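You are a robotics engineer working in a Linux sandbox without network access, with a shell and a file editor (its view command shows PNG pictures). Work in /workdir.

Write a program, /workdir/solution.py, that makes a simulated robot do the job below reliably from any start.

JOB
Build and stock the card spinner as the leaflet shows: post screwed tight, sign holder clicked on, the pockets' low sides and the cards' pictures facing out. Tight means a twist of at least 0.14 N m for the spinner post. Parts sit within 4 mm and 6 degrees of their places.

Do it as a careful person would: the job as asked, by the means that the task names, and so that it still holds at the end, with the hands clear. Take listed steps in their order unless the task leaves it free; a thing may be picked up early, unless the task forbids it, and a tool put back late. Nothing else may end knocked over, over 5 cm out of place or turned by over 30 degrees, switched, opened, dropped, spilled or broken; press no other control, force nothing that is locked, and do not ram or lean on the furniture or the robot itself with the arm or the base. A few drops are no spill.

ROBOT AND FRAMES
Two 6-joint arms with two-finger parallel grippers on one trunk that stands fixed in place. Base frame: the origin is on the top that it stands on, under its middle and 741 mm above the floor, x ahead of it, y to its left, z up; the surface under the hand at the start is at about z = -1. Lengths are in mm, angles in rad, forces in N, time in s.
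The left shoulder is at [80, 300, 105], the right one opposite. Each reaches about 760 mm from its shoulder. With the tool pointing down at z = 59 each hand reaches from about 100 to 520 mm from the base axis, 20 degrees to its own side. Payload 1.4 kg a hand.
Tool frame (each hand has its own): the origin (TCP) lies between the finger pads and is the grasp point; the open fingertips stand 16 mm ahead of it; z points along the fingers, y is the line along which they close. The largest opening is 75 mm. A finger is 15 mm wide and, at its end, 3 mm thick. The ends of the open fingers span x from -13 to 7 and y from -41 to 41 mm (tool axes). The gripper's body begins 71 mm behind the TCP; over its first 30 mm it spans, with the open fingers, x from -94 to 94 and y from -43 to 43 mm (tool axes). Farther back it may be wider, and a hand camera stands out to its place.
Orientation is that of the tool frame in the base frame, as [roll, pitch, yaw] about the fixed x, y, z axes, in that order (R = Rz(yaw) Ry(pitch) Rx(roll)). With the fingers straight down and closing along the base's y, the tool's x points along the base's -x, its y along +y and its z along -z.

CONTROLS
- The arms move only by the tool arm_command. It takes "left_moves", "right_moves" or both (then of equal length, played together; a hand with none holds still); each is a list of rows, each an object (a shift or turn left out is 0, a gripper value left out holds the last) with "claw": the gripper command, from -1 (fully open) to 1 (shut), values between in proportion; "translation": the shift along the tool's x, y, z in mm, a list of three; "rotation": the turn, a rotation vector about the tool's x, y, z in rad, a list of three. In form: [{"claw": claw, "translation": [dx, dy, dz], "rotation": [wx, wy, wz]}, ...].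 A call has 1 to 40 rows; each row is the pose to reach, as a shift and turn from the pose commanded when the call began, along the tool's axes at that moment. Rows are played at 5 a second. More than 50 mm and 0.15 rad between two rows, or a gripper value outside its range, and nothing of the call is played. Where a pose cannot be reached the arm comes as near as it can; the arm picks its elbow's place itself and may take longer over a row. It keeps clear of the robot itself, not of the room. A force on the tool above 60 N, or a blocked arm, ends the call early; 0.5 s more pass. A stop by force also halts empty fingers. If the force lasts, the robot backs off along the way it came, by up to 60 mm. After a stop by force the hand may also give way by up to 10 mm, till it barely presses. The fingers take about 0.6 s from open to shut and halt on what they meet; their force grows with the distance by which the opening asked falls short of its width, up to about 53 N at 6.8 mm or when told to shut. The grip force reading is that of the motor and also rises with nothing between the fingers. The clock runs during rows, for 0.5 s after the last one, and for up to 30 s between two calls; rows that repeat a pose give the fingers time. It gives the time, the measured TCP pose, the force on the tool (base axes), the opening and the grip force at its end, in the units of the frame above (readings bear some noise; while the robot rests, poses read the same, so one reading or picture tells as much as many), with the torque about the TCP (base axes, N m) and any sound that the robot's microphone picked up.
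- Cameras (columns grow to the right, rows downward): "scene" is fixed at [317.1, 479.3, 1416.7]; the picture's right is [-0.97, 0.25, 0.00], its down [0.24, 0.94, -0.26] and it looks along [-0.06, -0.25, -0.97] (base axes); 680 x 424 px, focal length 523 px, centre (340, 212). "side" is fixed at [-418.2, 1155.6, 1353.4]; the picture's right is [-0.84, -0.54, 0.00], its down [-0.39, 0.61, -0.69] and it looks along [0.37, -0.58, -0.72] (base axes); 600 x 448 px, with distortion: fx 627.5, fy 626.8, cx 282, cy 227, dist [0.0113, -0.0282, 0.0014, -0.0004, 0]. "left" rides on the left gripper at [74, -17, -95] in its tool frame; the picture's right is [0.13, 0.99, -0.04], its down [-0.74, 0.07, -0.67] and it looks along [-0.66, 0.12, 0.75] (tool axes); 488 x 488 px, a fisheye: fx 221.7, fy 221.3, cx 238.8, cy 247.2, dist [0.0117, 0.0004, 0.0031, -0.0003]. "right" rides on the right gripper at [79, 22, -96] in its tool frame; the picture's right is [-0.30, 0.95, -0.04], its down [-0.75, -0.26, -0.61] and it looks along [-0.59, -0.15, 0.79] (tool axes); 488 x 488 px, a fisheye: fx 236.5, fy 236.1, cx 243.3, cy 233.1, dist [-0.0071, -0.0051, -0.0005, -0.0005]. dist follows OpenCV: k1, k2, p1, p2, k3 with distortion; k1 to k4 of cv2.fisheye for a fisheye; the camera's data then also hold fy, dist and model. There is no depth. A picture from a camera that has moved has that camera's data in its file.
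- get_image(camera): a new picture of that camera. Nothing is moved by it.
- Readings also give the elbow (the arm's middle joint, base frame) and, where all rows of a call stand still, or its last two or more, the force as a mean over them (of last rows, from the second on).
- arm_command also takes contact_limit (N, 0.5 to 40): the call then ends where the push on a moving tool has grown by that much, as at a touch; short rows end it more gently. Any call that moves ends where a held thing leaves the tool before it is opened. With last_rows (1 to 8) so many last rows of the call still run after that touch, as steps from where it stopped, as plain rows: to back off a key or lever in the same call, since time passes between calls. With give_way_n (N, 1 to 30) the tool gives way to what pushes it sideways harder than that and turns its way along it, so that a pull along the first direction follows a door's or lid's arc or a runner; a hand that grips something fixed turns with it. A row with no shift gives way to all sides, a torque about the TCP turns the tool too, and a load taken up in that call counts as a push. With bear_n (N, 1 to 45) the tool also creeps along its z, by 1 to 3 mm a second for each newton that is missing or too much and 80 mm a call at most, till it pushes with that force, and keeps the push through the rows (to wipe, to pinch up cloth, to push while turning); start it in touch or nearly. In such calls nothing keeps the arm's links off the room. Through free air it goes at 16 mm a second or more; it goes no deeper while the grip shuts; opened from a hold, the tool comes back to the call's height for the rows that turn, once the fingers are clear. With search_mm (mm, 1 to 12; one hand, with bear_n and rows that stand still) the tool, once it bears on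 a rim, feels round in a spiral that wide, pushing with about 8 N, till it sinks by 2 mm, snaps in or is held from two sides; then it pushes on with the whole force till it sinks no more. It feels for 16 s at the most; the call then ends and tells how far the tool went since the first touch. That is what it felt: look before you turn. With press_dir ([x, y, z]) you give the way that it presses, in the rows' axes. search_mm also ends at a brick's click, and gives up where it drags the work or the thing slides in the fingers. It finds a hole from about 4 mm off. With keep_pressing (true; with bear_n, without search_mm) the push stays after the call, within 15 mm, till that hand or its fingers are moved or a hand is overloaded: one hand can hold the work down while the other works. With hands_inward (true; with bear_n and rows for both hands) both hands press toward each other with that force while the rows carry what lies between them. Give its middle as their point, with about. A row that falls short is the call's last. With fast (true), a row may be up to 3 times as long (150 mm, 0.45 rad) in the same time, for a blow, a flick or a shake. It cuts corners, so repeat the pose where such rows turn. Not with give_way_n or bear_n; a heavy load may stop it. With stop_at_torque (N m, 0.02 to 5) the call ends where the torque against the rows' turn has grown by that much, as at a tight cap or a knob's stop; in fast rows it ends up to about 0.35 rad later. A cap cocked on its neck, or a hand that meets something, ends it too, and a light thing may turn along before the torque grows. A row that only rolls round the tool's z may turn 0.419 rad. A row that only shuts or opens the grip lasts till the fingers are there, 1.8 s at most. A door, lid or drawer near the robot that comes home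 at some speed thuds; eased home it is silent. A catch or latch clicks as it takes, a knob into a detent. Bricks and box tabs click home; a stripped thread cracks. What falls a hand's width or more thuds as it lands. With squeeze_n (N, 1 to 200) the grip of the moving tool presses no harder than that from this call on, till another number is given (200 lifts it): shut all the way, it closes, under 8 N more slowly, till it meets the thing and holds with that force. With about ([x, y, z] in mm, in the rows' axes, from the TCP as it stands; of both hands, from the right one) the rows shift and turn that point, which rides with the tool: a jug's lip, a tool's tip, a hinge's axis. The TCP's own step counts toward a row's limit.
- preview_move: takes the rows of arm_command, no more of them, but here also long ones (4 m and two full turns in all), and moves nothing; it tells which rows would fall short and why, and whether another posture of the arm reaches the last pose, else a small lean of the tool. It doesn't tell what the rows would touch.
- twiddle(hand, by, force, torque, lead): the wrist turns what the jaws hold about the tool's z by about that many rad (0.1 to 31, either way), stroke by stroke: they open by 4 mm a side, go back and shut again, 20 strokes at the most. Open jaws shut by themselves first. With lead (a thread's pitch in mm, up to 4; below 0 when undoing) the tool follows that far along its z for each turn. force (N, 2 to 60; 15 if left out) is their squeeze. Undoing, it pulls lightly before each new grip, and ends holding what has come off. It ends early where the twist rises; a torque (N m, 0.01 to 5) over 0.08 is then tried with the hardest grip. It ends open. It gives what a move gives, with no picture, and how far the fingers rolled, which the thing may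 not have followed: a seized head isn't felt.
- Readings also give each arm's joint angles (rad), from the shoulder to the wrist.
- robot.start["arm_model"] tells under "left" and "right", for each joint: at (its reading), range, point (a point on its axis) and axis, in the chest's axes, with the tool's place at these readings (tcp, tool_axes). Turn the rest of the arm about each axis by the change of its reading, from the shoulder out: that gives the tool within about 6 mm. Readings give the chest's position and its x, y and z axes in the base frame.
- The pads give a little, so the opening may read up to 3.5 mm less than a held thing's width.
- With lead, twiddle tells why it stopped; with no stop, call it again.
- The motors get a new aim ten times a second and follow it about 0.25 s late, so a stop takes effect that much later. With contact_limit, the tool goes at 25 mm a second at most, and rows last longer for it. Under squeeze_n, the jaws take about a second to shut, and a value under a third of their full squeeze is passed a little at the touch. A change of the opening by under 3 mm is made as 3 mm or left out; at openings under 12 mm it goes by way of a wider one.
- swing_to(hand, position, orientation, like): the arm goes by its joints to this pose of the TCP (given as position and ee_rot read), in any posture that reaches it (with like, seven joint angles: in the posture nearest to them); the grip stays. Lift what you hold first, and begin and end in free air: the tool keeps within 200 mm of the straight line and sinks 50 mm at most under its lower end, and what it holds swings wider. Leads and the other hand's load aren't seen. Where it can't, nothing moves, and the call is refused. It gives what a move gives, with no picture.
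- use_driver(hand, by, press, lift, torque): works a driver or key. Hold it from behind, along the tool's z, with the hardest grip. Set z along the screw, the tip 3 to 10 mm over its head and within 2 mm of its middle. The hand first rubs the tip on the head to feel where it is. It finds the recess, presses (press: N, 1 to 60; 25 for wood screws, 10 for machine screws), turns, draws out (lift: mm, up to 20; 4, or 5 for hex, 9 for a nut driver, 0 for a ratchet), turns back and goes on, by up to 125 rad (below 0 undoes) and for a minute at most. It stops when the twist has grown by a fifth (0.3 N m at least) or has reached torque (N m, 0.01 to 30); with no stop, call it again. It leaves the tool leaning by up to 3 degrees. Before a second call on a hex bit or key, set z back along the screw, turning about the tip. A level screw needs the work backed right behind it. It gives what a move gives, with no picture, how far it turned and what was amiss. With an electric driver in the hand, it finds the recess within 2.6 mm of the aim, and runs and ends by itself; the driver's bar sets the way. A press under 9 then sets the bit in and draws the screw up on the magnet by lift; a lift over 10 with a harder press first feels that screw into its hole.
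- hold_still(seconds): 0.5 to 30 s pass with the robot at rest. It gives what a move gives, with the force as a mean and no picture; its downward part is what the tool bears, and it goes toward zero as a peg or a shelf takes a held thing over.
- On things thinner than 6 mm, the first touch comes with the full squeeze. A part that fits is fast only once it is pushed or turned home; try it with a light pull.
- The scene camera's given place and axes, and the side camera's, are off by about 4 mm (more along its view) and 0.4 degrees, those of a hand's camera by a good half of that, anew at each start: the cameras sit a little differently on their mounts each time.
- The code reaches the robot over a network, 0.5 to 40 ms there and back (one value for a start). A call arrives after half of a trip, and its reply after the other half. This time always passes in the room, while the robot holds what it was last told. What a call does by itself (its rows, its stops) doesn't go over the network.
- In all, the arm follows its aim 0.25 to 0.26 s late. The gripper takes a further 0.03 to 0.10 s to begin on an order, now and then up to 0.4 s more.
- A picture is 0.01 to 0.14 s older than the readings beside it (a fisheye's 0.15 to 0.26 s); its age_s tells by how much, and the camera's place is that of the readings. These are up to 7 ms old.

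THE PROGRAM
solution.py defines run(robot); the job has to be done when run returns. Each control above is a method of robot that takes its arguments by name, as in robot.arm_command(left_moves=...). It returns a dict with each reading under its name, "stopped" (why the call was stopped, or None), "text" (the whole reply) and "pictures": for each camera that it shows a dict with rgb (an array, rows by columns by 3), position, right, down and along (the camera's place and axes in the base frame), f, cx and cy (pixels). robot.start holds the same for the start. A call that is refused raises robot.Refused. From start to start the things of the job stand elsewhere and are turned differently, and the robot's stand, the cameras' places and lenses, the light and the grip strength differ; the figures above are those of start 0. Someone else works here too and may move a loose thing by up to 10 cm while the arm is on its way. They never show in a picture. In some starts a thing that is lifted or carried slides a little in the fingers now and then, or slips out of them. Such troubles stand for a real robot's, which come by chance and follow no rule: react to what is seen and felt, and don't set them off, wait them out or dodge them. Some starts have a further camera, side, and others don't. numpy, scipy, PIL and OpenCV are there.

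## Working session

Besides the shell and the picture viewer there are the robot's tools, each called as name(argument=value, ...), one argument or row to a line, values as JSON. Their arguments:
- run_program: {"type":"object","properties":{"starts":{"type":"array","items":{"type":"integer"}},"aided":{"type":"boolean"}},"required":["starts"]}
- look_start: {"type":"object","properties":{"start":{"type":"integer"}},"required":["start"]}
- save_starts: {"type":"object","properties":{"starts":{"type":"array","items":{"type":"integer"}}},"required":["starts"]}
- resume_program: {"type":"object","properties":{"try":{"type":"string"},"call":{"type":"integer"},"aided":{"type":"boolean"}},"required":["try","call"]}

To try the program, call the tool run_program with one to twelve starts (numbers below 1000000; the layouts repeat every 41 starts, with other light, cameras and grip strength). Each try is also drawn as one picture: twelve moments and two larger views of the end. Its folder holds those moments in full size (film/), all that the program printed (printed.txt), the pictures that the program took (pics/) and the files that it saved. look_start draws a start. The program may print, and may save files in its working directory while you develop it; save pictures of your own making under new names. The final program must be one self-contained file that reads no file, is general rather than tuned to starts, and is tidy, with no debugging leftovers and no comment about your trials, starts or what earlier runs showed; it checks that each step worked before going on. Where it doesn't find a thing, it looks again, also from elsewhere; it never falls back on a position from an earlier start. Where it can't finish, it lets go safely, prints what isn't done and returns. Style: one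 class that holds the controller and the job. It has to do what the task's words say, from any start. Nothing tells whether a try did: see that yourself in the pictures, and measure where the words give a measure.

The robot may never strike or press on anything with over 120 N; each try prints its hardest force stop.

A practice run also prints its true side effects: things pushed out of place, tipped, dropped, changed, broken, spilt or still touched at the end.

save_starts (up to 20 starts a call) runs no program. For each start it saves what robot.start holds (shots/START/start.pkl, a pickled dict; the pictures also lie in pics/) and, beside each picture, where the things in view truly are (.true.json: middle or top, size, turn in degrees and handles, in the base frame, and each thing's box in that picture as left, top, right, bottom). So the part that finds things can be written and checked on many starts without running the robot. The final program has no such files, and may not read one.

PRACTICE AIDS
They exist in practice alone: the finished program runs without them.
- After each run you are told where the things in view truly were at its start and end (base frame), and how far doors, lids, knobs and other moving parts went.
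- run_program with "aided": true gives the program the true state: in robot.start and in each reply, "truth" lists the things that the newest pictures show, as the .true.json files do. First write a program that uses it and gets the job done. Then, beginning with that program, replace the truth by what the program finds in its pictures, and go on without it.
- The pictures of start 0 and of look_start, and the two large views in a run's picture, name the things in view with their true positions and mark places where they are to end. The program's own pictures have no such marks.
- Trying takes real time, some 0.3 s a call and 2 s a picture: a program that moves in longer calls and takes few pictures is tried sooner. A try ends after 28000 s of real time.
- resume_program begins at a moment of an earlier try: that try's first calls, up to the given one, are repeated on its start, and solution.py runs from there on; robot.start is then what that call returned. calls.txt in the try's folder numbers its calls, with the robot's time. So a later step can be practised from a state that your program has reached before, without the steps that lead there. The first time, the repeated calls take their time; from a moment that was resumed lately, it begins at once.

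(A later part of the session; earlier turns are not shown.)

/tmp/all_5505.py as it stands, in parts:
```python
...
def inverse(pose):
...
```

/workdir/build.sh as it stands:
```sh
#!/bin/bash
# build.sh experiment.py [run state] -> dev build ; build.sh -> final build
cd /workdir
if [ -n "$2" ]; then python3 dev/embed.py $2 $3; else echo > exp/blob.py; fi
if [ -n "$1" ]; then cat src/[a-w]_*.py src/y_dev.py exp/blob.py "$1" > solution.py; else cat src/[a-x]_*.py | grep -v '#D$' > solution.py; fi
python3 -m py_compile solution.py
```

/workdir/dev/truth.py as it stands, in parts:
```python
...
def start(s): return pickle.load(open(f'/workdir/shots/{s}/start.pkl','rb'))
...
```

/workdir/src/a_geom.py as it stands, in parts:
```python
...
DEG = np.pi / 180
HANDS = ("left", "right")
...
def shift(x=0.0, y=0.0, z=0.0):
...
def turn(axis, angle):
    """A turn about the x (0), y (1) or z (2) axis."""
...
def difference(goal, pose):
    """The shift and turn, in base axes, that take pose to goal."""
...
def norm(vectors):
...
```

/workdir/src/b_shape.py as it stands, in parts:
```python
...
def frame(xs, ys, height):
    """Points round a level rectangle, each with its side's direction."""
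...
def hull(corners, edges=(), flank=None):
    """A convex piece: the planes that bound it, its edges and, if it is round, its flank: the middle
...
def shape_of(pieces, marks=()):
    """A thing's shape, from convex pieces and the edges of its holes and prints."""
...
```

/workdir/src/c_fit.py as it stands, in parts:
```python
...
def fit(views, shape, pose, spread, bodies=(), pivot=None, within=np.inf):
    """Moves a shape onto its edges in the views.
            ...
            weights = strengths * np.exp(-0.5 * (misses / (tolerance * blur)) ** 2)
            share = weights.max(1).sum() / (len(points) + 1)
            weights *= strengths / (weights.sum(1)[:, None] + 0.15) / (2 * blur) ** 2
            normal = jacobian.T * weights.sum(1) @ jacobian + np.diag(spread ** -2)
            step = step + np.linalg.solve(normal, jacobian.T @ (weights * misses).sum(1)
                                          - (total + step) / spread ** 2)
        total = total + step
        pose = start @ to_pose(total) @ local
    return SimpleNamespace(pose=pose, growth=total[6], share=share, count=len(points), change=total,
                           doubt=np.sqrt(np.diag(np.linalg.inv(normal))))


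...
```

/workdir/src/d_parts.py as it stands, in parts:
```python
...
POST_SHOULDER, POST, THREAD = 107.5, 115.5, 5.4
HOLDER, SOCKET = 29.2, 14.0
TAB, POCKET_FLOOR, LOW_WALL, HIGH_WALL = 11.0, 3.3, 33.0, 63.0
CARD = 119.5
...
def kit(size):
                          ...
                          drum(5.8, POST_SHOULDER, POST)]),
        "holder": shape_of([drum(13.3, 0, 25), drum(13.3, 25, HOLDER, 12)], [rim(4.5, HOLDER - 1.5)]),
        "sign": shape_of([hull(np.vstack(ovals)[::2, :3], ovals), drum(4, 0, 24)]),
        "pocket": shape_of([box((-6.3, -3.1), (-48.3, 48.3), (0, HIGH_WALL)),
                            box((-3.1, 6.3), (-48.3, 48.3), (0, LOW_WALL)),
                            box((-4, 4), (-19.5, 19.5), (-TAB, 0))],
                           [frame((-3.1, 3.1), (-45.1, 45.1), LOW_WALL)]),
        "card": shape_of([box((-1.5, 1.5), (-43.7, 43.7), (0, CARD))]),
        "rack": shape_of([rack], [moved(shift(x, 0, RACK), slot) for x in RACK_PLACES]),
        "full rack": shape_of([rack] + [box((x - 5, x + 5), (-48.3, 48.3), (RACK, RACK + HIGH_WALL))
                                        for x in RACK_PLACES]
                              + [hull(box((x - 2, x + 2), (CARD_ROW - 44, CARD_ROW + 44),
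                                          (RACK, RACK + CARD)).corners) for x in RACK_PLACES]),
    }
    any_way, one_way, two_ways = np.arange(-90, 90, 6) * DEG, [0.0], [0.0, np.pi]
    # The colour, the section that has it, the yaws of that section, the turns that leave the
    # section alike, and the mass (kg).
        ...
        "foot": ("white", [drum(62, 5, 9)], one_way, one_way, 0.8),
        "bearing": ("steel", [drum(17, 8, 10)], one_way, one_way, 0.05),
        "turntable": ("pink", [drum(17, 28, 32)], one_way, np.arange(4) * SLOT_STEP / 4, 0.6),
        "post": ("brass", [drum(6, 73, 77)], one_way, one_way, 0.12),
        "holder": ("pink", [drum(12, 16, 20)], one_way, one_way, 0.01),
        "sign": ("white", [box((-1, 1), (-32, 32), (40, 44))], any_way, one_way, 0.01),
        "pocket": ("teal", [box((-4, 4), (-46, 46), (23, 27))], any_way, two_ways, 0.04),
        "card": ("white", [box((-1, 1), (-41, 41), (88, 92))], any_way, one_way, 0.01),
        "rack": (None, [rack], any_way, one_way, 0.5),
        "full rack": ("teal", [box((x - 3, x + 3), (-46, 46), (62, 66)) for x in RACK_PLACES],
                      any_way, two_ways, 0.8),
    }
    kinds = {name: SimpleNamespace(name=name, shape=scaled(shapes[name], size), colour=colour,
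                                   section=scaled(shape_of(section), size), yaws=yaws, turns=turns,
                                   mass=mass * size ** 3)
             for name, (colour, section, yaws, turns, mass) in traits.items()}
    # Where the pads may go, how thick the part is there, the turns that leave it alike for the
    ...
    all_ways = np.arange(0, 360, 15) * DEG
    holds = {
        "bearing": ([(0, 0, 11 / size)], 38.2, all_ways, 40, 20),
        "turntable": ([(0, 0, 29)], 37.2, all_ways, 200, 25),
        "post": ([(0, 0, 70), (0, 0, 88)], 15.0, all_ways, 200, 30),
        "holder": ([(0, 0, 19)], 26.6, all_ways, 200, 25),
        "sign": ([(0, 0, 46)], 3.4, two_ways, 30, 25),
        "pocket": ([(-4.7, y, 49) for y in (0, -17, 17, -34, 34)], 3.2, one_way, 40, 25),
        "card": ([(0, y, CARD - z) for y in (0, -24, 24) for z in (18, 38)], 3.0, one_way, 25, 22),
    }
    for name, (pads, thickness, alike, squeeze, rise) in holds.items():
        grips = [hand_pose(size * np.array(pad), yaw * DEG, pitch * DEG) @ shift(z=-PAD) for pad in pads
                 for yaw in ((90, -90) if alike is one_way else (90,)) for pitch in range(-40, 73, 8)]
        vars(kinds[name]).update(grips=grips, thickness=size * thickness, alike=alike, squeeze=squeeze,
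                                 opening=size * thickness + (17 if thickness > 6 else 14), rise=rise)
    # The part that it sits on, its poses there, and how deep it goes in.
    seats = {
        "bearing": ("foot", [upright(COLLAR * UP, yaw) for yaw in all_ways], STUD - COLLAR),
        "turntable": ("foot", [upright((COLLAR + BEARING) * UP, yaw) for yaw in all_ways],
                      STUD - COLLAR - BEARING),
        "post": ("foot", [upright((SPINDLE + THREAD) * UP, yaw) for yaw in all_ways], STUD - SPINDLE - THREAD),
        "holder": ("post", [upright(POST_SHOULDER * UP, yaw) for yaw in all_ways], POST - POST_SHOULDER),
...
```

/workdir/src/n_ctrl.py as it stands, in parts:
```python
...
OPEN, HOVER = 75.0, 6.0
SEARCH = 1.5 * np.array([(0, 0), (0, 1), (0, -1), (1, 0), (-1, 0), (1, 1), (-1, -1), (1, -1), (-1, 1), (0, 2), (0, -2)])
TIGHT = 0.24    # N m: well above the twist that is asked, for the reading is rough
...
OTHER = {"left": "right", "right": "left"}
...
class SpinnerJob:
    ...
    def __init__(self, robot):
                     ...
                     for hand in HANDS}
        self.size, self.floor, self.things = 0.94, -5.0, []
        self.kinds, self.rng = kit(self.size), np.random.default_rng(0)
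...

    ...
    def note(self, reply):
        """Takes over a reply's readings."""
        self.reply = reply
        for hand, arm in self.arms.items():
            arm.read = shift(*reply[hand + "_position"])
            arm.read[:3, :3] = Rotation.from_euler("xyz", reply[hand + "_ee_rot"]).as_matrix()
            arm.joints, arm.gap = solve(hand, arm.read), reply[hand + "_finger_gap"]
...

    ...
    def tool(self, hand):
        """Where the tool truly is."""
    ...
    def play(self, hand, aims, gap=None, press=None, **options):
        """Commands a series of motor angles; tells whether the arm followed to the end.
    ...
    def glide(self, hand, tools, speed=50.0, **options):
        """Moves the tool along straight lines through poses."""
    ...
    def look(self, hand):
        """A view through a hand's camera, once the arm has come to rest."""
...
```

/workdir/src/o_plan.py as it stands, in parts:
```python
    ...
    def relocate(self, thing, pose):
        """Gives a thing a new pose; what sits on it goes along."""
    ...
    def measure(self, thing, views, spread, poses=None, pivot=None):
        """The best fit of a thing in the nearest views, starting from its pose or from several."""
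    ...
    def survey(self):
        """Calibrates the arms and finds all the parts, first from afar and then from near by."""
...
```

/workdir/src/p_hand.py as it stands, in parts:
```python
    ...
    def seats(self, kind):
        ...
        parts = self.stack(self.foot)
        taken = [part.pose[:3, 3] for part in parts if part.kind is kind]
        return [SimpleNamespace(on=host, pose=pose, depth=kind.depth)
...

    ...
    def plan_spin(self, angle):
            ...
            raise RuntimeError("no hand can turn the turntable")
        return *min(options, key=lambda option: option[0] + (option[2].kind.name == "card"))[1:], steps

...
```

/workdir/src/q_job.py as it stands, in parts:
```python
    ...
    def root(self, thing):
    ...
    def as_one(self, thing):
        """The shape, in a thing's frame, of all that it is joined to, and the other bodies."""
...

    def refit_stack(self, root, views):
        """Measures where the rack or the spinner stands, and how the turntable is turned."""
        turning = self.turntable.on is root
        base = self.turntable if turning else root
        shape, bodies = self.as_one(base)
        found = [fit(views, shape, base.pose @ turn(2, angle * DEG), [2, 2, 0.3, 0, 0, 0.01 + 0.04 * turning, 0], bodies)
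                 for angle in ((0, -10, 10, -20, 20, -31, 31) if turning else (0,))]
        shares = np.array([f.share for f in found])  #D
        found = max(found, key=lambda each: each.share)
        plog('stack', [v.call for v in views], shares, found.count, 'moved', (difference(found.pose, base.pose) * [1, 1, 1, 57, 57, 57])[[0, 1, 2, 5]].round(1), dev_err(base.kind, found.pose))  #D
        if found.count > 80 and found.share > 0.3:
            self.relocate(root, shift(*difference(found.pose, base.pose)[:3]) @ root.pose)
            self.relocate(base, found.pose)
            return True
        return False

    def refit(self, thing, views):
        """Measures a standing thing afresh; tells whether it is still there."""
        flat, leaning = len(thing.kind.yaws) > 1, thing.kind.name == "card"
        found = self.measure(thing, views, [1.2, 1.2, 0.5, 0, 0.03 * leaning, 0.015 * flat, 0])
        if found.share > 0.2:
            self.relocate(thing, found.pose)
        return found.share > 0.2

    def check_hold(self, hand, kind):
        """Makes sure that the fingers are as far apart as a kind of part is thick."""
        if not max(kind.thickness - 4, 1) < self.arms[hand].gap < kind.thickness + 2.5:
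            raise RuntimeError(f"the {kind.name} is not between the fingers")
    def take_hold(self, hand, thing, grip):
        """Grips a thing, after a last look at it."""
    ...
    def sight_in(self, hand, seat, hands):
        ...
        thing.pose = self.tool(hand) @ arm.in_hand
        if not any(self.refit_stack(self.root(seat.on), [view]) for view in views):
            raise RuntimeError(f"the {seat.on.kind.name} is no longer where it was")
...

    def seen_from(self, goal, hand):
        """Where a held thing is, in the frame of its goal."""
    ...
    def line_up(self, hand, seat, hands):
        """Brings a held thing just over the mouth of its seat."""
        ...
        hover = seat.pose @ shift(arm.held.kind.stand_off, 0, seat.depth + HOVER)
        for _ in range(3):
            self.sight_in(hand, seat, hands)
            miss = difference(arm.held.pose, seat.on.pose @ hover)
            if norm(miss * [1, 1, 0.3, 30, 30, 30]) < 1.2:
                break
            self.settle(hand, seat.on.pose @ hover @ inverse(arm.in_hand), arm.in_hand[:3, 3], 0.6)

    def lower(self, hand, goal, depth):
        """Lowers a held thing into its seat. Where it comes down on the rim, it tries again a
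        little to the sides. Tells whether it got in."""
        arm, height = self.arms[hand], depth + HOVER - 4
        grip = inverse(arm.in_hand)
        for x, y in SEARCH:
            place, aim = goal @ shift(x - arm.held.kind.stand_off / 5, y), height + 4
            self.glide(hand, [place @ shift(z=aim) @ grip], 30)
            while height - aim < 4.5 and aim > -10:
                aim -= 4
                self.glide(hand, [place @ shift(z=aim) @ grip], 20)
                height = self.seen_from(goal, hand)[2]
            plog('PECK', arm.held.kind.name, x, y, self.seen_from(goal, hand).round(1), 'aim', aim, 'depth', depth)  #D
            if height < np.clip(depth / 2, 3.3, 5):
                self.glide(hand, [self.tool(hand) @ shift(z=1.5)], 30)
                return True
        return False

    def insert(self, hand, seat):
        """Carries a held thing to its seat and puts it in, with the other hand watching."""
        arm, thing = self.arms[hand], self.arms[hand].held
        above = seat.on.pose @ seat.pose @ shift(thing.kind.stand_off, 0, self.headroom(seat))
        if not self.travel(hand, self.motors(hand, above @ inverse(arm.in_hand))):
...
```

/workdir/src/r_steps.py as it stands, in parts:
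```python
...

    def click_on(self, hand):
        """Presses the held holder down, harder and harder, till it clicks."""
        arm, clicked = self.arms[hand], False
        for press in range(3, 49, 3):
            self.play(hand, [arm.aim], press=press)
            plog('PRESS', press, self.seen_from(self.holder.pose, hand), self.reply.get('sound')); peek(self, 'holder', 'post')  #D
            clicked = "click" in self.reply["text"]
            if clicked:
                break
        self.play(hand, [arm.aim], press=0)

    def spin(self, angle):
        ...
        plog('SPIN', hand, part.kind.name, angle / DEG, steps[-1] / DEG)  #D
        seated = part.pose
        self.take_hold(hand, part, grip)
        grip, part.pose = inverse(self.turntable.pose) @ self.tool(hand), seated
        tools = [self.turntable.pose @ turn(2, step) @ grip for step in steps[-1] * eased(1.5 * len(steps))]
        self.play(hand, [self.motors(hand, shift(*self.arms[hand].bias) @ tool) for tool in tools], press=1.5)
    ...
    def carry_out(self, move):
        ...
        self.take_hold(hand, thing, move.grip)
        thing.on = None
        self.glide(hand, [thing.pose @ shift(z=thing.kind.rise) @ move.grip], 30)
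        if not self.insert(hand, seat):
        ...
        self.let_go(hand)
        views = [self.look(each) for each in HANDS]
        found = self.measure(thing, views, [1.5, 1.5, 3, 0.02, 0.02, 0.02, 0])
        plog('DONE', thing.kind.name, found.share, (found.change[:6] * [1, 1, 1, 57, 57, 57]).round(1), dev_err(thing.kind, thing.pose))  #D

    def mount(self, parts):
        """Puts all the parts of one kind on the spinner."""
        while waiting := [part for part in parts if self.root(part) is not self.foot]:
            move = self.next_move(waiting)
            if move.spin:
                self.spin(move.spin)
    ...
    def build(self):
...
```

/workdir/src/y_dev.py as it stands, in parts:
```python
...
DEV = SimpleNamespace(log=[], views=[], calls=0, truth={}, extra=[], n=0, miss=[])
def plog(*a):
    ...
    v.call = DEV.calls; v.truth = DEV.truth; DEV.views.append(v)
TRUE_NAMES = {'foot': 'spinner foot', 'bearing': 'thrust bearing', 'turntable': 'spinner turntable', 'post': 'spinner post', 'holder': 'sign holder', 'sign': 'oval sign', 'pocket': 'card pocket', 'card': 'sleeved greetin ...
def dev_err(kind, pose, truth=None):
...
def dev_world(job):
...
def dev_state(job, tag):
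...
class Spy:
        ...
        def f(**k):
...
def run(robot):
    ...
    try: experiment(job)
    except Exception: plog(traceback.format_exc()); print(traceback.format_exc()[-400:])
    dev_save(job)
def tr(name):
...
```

```bash
cd /workdir && grep -h "heard" runs/*/trace.txt | sed -E 's/.*(heard.*)/\1/' | sort | uniq -c | head; python3 - <<'E'
import re
def sub(path, old, new, n=1):
    s=open(path).read(); assert s.count(old)>=1,(path,old); open(path,'w').write(s.replace(old,new) if n==0 else s.replace(old,new,n))
open('/workdir/dev/ed.py','w').write('''
def sub(path, old, new, n=1):
    path='/workdir/src/'+path if '/' not in path else path
    s=open(path).read(); assert s.count(old)>=1,(path,old); assert n==0 or s.count(old)==1,('many',old); open(path,'w').write(s.replace(old,new))
def method(path, name, new):
    """replaces a whole method"""
    import re
    path='/workdir/src/'+path; s=open(path).read()
    m=re.search(r'^    def %s\\(.*?(?=^    def |^    # ----|^\\S|\\Z)'%name, s, re.S|re.M); assert m,name
    tail='\\n' if s[m.end():] else ''
    open(path,'w').write(s[:m.start()]+(new.strip('\\n')+'\\n'+tail if new.strip() else '')+s[m.end():])
''')
E
sed -n 50,124p src/b_shape.py; cat dev/t2.py dev/world.py
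```

```text
      1 heard: snap
def bounded(corners, **fields):
    """A shape with the ball that holds its corners."""
    middle = (corners.min(0) + corners.max(0)) / 2
    return SimpleNamespace(corners=corners, middle=middle, reach=norm(corners - middle).max(), **fields)


def shape_of(pieces, marks=()):
    """A thing's shape, from convex pieces and the edges of its holes and prints."""
    shape = bounded(np.vstack([piece.corners for piece in pieces]),
                    planes=np.vstack([piece.planes for piece in pieces]),
                    firsts=np.cumsum([0] + [len(piece.planes) for piece in pieces[:-1]]),
                    flanks=[piece.flank for piece in pieces if piece.flank])
    edges = np.vstack([np.zeros((0, 6))] + [edge for piece in pieces for edge in piece.edges])
    edges = edges[np.unique(edges[:, :3].round(1), axis=0, return_index=True)[1]]
    across = unit(np.cross(edges[:, 3:], [0.3, 0.5, 0.8]))
    solid = sum(distance_to(shape, edges[:, :3] + np.cos(angle) * across
                            + np.sin(angle) * np.cross(across, edges[:, 3:])) < 0
                for angle in np.arange(12) * np.pi / 6)
    shape.edges = np.vstack([edges[(solid != 6) & (solid != 12)], *marks])    # without the seams
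    return shape


def scaled(shape, size):
    return bounded(shape.corners * size, planes=shape.planes * [1, 1, 1, size], firsts=shape.firsts,
                   flanks=np.multiply(shape.flanks, size), edges=shape.edges * [size, size, size, 1, 1, 1])


def joined(bodies):
    """One shape for several posed ones."""
    starts = np.cumsum([0] + [len(shape.planes) for shape, _ in bodies])
    return bounded(np.vstack([apply(pose, shape.corners) for shape, pose in bodies]),
                   planes=np.vstack([shape.planes @ inverse(pose) for shape, pose in bodies]),
                   firsts=np.concatenate([shape.firsts + at for (shape, _), at in zip(bodies, starts)]),
                   flanks=[np.c_[apply(pose, flank[:, :3]), flank[:, 3]]
                           for shape, pose in bodies for flank in shape.flanks],
                   edges=np.vstack([moved(pose, shape.edges) for shape, pose in bodies]))


def distance_to(shape, points):
    """How far outside a shape points lie that are given in its frame."""
    outside = points @ shape.planes[:, :3].T + shape.planes[:, 3]
    return np.maximum.reduceat(outside, shape.firsts, axis=-1).min(-1)


def hidden(points, eye, bodies):
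    """Which points cannot be seen from the eye for the bodies, each a shape and its pose."""
    result = np.zeros(len(points), bool)
    ways, lengths = unit(points - eye), norm(points - eye)
    for shape, pose in bodies:
        middle = apply(pose, shape.middle) - eye
        near = ~result & (norm(ways * np.clip(ways @ middle, 0, lengths)[:, None] - middle) < shape.reach)
        if near.any():
            outside = shape.planes[:, :3] @ apply(inverse(pose), eye) + shape.planes[:, 3] + 0.1
            slope = ways[near] @ pose[:3, :3] @ shape.planes[:, :3].T + 1e-9
            crossing = -outside / slope
            enter = np.maximum.reduceat(np.where(slope < 0, crossing, 0), shape.firsts, axis=1)
            leave = np.minimum.reduceat(np.where(slope > 0, crossing, np.inf), shape.firsts, axis=1)
            result[near] = (enter < np.minimum(leave, lengths[near, None])).any(1)
    return result


def outline(shape, eye):
    """A shape's edges and the silhouettes of its round pieces, for an eye in its frame."""
    edges = [shape.edges]
    for flank in shape.flanks:
        (low, high), radii = flank[:, :3], flank[:, 3]
        part = (eye - low) @ (high - low) / norm(high - low) ** 2
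        out = eye - low - part * (high - low)
        cosine = (radii[0] + part * (radii[1] - radii[0])) / (norm(out) + 1e-9)
        for side in (-1, 1) if abs(cosine) < 1 else ():
            way = cosine * unit(out) + side * np.sqrt(1 - cosine ** 2) * unit(np.cross(high - low, out))
            edges.append(stroke(low + radii[0] * way, high + radii[1] * way))
    return np.vstack(edges)


from world import *
for s in (range(int(sys.argv[1]),41,2) if len(sys.argv)==2 else map(int,sys.argv[2:])):
    job=fullworld(s)
    if not job: print(s,'no');continue
    out='%2d %d%d '%(s,job.arms['left'].aim[0]*10,-job.arms['right'].aim[0]*10);t=time.time()
    try:
      for L in([job.bearing],[job.turntable],[job.post],job.pockets,job.cards,[job.holder],[job.sign]):
        for k in range(25):
            W=[x for x in L if not any(x is y for y in job.stack(job.foot))]
            if not W: break
            m=job.next_move(W)
            if m.spin:
                h,part,g,steps=job.plan_spin(m.spin);job.relocate(job.turntable,job.turntable.pose@turn(2,steps[-1]));out+='(%s%d%s)'%('c'*(part.kind.name=='card'),round(steps[-1]/DEG),'' if abs(steps[-1]-m.spin)<.01 else '/%d'%round(m.spin/DEG));continue
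            m.thing.pose=m.seat.on.pose@m.seat.pose;m.thing.on=m.seat.on
            out+='%s%.0f%s'%(m.hand[0],m.cost,'>'+m.seat.on.kind.name if m.seat.on.kind.name in('rack','board') else '')
        out+='|'
    except RuntimeError as e: out+=str(e)
    print(out,int(time.time()-t),flush=True)
from lib import *
from truth import things,start
NAMES={'spinner foot':'foot','thrust bearing':'bearing','spinner turntable':'turntable','spinner post':'post','sign holder':'holder','oval sign':'sign','card pocket':'pocket','sleeved greeting':'card'}
def trueworld(s):
    job=SpinnerJob(SimpleNamespace(start=start(s)));T=things(s)
    if s+41<60:
        T2=things(s+41);dz=np.median([a['centre'][2]-b['centre'][2] for a in T for b in T2 if a['name']==b['name'] and a['name'] in NAMES])
        for t in T2:
            if t['name'] in NAMES and not any(u['name']==t['name'] and (norm(np.subtract(u['centre'],t['centre'])[:2])<25 or t['name'] not in('card pocket','sleeved greeting')) for u in T): t['centre'][2]+=dz;T.append(t)
    c=[t for t in T if t['name']=='sleeved greeting'];tt=[t for t in T if t['name']=='spinner turntable']
    size=max(c[0]['size'])/120.5*1.01 if c else max(tt[0]['size'])/201
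    job.resize(size/job.size-1);job.pockets=[];job.cards=[]
    for t in T:
        n=NAMES.get(t['name'])
        if not n: continue
        k=job.kinds[n];pose=upright(t['centre'],(t['yaw']-90)*DEG)@turn(1,-4*DEG*(n=='card'))@shift(*-k.shape.middle);th=job.add(n,pose)
        if n in('pocket','card'): getattr(job,n+'s').append(th)
        else: setattr(job,n,th)
    for h in HANDS: job.arms[h].mount=inverse(job.arms[h].read)@camera_pose(job.reply['pictures'][h]);job.arms[h].aim=job.arms[h].joints=PARKED
    if not hasattr(job,'foot'): job.foot=job.add('foot',upright(pickle.load(open('/workdir/dev/feet.pkl','rb'))[s]))
    job.floor=job.foot.pose[2,3];job.rack=SimpleNamespace(pose=job.cards[0].pose@turn(2,np.pi));job.mark_bounds(np.array([[3000,0,100.]]))
    return job
def fullworld(s):
    job=trueworld(s);z=job.size
    if not all(hasattr(job,n) for n in('bearing','turntable','post','holder','sign')) or len(job.cards)<5: return None
    R=upright(np.mean([c.pose[:3,3] for c in job.cards],0),heading(job.cards[0].pose)+np.pi)@shift(0,-z*CARD_ROW,-z*RACK)
    if len(job.pockets)==5: R[:2,3]=np.mean([c.pose[:2,3] for c in job.pockets],0)
    job.rack=job.add('rack',R)
    for t in job.cards+job.pockets: t.on=job.rack
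    for h in HANDS: job.arms[h].aim=job.berth(h)
    job.board=SimpleNamespace(pose=job.turntable.pose,kind=SimpleNamespace(name='board'))
    return job
```

```bash
cd /workdir && cat > /tmp/p.py <<'E'
import sys; sys.path.insert(0,'/workdir/dev')
from ed import *
sub('d_parts.py','''        "rack": shape_of([rack], [moved''','''        "stocked card": shape_of([hull(np.vstack([frame((-4, 2), (-43.7, 43.7), 0),    # all that it sways through
                                                  frame((-1.5, 14), (-43.7, 43.7), CARD)])[:, :3])]),
        "rack": shape_of([rack], [moved''')
sub('d_parts.py','''        "rack": (None,''','''        "stocked card": (None, [rack], any_way, one_way, 0.01),
        "rack": (None,''')
sub('d_parts.py','''3.0, one_way, 25, 22),
''','''3.0, one_way, 25, 22),
        "stocked card": ([(5, 0, CARD - 18)], 3.0, one_way, 25, 22),
''')
sub('d_parts.py','''opening=size * thickness + (17 if thickness > 6 else 14), rise=rise)
''','''opening=size * thickness + (17 if thickness > 6 else 14), rise=rise)
    kinds["stocked card"].opening += 12
''')
sub('d_parts.py','HOLDER, SOCKET = 29.2, 14.0','HOLDER, SOCKET = 29.2, 15.5')
sub('p_hand.py','if part.kind is kind]','if part.kind.name.endswith(kind.name)]')
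sub('p_hand.py','(option[2].kind.name == "card")','(option[2].kind.name != "pocket")')
sub('c_fit.py',''', change=total,
                           doubt=np.sqrt(np.diag(np.linalg.inv(normal))))''',', change=total)')
sub('n_ctrl.py','SEARCH = 1.5 * np.array([(0, 0), (0, 1), (0, -1), (1, 0), (-1, 0), (1, 1), (-1, -1), (1, -1), (-1, 1), (0, 2), (0, -2)])',
'''# Rounds of places, off the middle of a seat, at which a part is tried.
SEARCH = 1.5 * np.array([[(0, 0), (0, 1), (0, -1)], [(0, 0), (1, 0), (-1, 0)], [(0, 0), (1, 1), (-1, -1)],
                         [(0, 0), (1, -1), (-1, 1)], [(0, 2), (0, -2), (2, 0)]])''')
sub('n_ctrl.py','''        self.reply = reply
''','''        self.reply = reply
        self.heard += reply.get("text", "").partition("heard:")[2].partition("\\n")[0]
''')
sub('n_ctrl.py','self.size, self.floor, self.things = 0.94, -5.0, []','self.size, self.floor, self.things, self.heard = 0.94, -5.0, [], ""')
method('q_job.py','refit_stack','''
    def refit_stack(self, root, views):
        """Measures where the rack or the spinner stands, and how the turntable is turned, in the
        view that shows it best. Tells whether it is still there."""
        turning = self.turntable.on is root
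        base = self.turntable if turning else root
        shape, bodies = self.as_one(base)
        found = [fit([view], shape, base.pose @ turn(2, angle * DEG), [2, 2, 0.3, 0, 0, 0.01 + 0.04 * turning, 0], bodies)
                 for view in views for angle in (range(-32, 33, 8) if turning else [0])]
        shares = np.array([f.share for f in found]).reshape(len(views), -1).max(1)  #D
        found = max(found, key=lambda each: each.share * each.count ** 0.3
                    * (1 - 0.2 * norm(difference(each.pose, base.pose)[3:])))
        plog('stack', [v.call for v in views], shares, found.share, found.count, 'moved', (difference(found.pose, base.pose) * [1, 1, 1, 57, 57, 57])[[0, 1, 2, 5]].round(1), dev_err(base.kind, found.pose))  #D
        if found.count > 80 and found.share > 0.3:
            self.relocate(root, shift(*difference(found.pose, base.pose)[:3]) @ root.pose)
            self.relocate(base, found.pose)
            return True
        return False
''')
method('q_job.py','refit','''
    def refit(self, thing, views):
        """Measures a standing thing afresh; tells whether it is still there."""
        if self.root(thing) is self.foot:
            return self.refit_stack(self.foot, views)
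        flat, leaning = len(thing.kind.yaws) > 1, thing.kind.name == "card"
        found = self.measure(thing, views, [1.2, 1.2, 0.5, 0, 0.03 * leaning, 0.015 * flat, 0])
        if found.share > 0.2:
            self.relocate(thing, found.pose)
        return found.share > 0.2
''')
sub('q_job.py','if not any(self.refit_stack(self.root(seat.on), [view]) for view in views):','if not self.refit_stack(self.root(seat.on), views):')
method('q_job.py','lower','''
    def lower(self, hand, goal, depth):
        """Lowers a held thing toward a goal in short steps, till it is there or comes down on
        something. Tells whether it got past the mouth, which lies a depth over the goal."""
        arm, aim = self.arms[hand], depth + HOVER
        grip = inverse(arm.in_hand)
        self.glide(hand, [goal @ shift(z=aim + 3) @ grip], 30)
        while True:
            self.glide(hand, [goal @ shift(z=aim) @ grip], 20)
            x, y, height = self.seen_from(goal, hand)
            if height - aim > 4 or aim < -1.9:
                break
            if aim >= depth:
                arm.bias = np.clip(arm.bias - 0.5 * goal[:3, :3] @ [x, y, 0], -8, 8)
                DEV.miss = [round(x, 1), round(y, 1)]  #D
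            aim = max(aim - (5 if 8 < aim < depth - 6 else 3), -2)
        if height < max(depth - 4, 5):
            self.play(hand, [arm.aim], press=3.0)
            height = self.seen_from(goal, hand)[2]
        plog('PECK', arm.held.kind.name, DEV.miss, self.seen_from(goal, hand).round(1), 'aim', aim, 'depth', depth); DEV.miss = []  #D
        return height < np.clip(depth / 2, 3.3, 5)
''')
sub('q_job.py','''        for _ in range(3):
            self.line_up(hand, seat, (hand, OTHER[hand])[:1 + watching])
            if self.lower(hand, seat.on.pose @ seat.pose, seat.depth):
                return True
''','''        for places in SEARCH - [thing.kind.stand_off / 5, 0]:
            self.line_up(hand, seat, (hand, OTHER[hand])[:1 + watching])
            if any(self.lower(hand, seat.on.pose @ seat.pose @ shift(x, y), seat.depth) for x, y in places):
                return True
''')
method('r_steps.py','click_on','''
    def click_on(self, hand):
        """Presses the held holder down, harder and harder, till it is heard to snap on."""
        arm = self.arms[hand]
        for press in range(6, 40, 3):
            if "snap" in self.heard or "click" in self.heard or not self.play(hand, [arm.aim], press=press):
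                break
        plog('PRESS', press, self.seen_from(self.holder.pose, hand), self.heard)  #D
        self.play(hand, [arm.aim], press=0)
''')
sub('r_steps.py','''        seated = part.pose
        self.take_hold(hand, part, grip)
        grip, part.pose = inverse(self.turntable.pose) @ self.tool(hand), seated
''','''        self.take_hold(hand, part, grip)
        grip = inverse(self.turntable.pose) @ self.tool(hand)
''')
sub('r_steps.py','''        thing.on = None
''','''        thing.on, self.heard = None, ""
''')
sub('r_steps.py','''        views = [self.look(each) for each in HANDS]
        found = self.measure(thing, views, [1.5, 1.5, 3, 0.02, 0.02, 0.02, 0])
        plog('DONE', thing.kind.name, found.share, (found.change[:6] * [1, 1, 1, 57, 57, 57]).round(1), dev_err(thing.kind, thing.pose))  #D
''','''        views = [self.look(each) for each in HANDS]
        if seat.depth:
            self.refit_stack(self.root(thing), views)
        leans = [thing.pose @ turn(1, angle * DEG) for angle in (0, 3, 6)[:3 if thing.kind.name == "card" else 1]]
        found = self.measure(thing, views, [1.5, 1.5, 3, 0.02, 0.02, 0.02, 0], leans)
        plog('DONE', thing.kind.name, found.share, found.count, (found.change[:6] * [1, 1, 1, 57, 57, 57]).round(1), dev_err(thing.kind, thing.pose), self.heard)  #D
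        if seat.on.kind.name == "pocket":
            thing.kind = self.kinds["stocked card"]
''')
sub('y_dev.py','''    except Exception: plog(traceback.format_exc()); print(traceback.format_exc()[-400:])
''','''    except Exception: plog(traceback.format_exc()); print(traceback.format_exc()[-100:]); dev_state(job, 'fail'); [job.look(h) for h in HANDS]
''')
sub('y_dev.py',"'card': 'sleeved greeting'}","'card': 'sleeved greeting', 'stocked card': 'sleeved greeting'}")
sub('/workdir/dev/t2.py',"m.thing.on=m.seat.on\n","m.thing.on=m.seat.on\n            if m.seat.on.kind.name=='pocket': m.thing.kind=job.kinds['stocked card']\n")
E
python3 /tmp/p.py && sed -n 28,48p src/b_shape.py && cat > exp/e10.py <<'E'
def experiment(job):
    job.survey(); dev_world(job); dev_state(job, 'survey'); job.build()
E
cd dev && export OMP_NUM_THREADS=1 OPENBLAS_NUM_THREADS=1 && (python3 t2.py x 0 5 27 36 4 > a.txt 2>&1 & python3 t2.py x 22 34 40 26 > b.txt 2>&1; wait; cat a.txt b.txt)
```

```text
def hull(corners, edges=(), flank=None):
    """A convex piece: the planes that bound it, its edges and, if it is round, its flank: the middle
    and the radius at each end."""
    planes = np.unique(ConvexHull(corners).equations.round(5), axis=0)
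    return SimpleNamespace(planes=planes, corners=np.asarray(corners, float), edges=list(edges),
                           flank=flank)


def box(xs, ys, zs):
    corners = np.array(list(itertools.product(xs, ys, zs)), float)
    return hull(corners, [stroke(a, b) for a, b in itertools.combinations(corners, 2)
                          if (a != b).sum() == 1])


def drum(radius, bottom, top, top_radius=None):
    ends = [(radius, bottom), (top_radius or radius, top)]
    return hull(np.vstack([rim(*end, 24)[:, :3] for end in ends]), [rim(*end) for end in ends],
                [(0, 0, height, radius) for radius, height in ends])

 0 93 l0|l0|l0|l0l1l1(96)l1(84)l1|l3l3(96)l3r3(84)r3|l1|l2| 18
 5 99 r1|l1|r1|r1r1(96)r0r1l1|r3l4(-60)r3(-72)r2(-72)r3|r1|l2| 17
27 99 l0|l0|l1|l1l1r1r2(-108)r2|r3l2(-48)r3r2>rackl2(113/132)l4|l1|l1| 41
36 90 l0|l0|l0|l0l1(12)l0(-60)l0r5>rack(-60)l0|l1(36)l0(72)l0(72)l0(72)l0|l0|l0>boardl1| 25
 4 99 l1|l1|l1|r1l1r1(60)r1(144)r1|r3(-36)r2l3(126/132)r3(84)r2|l1|l1| 22
22 99 l1|l1|r1|r1r1(84)r0r1(138/144)r0|r3r3r4(72)r3(72)l4|r1|l2| 19
34 99 l1|l1|l1|l1r1l2r2(-72)r1|r3(48)r3(72)r3(72)r3(72)r2|l1|l1| 23
40 90 l0|l0|l0|l0l1l0l1r6>rack(-72)l0|l1l1(-72)l0(-72)l0(-72)l0|l0|l0>boardl1| 22
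26 99 l1|l0|l1|r0r1r1(-156)r0r1|r2l2(-60)r2(-60)r3(-84)r2|l1|l3| 21
```

```bash
cd /workdir && ./build.sh exp/e10.py
```

```text
(no output)
```

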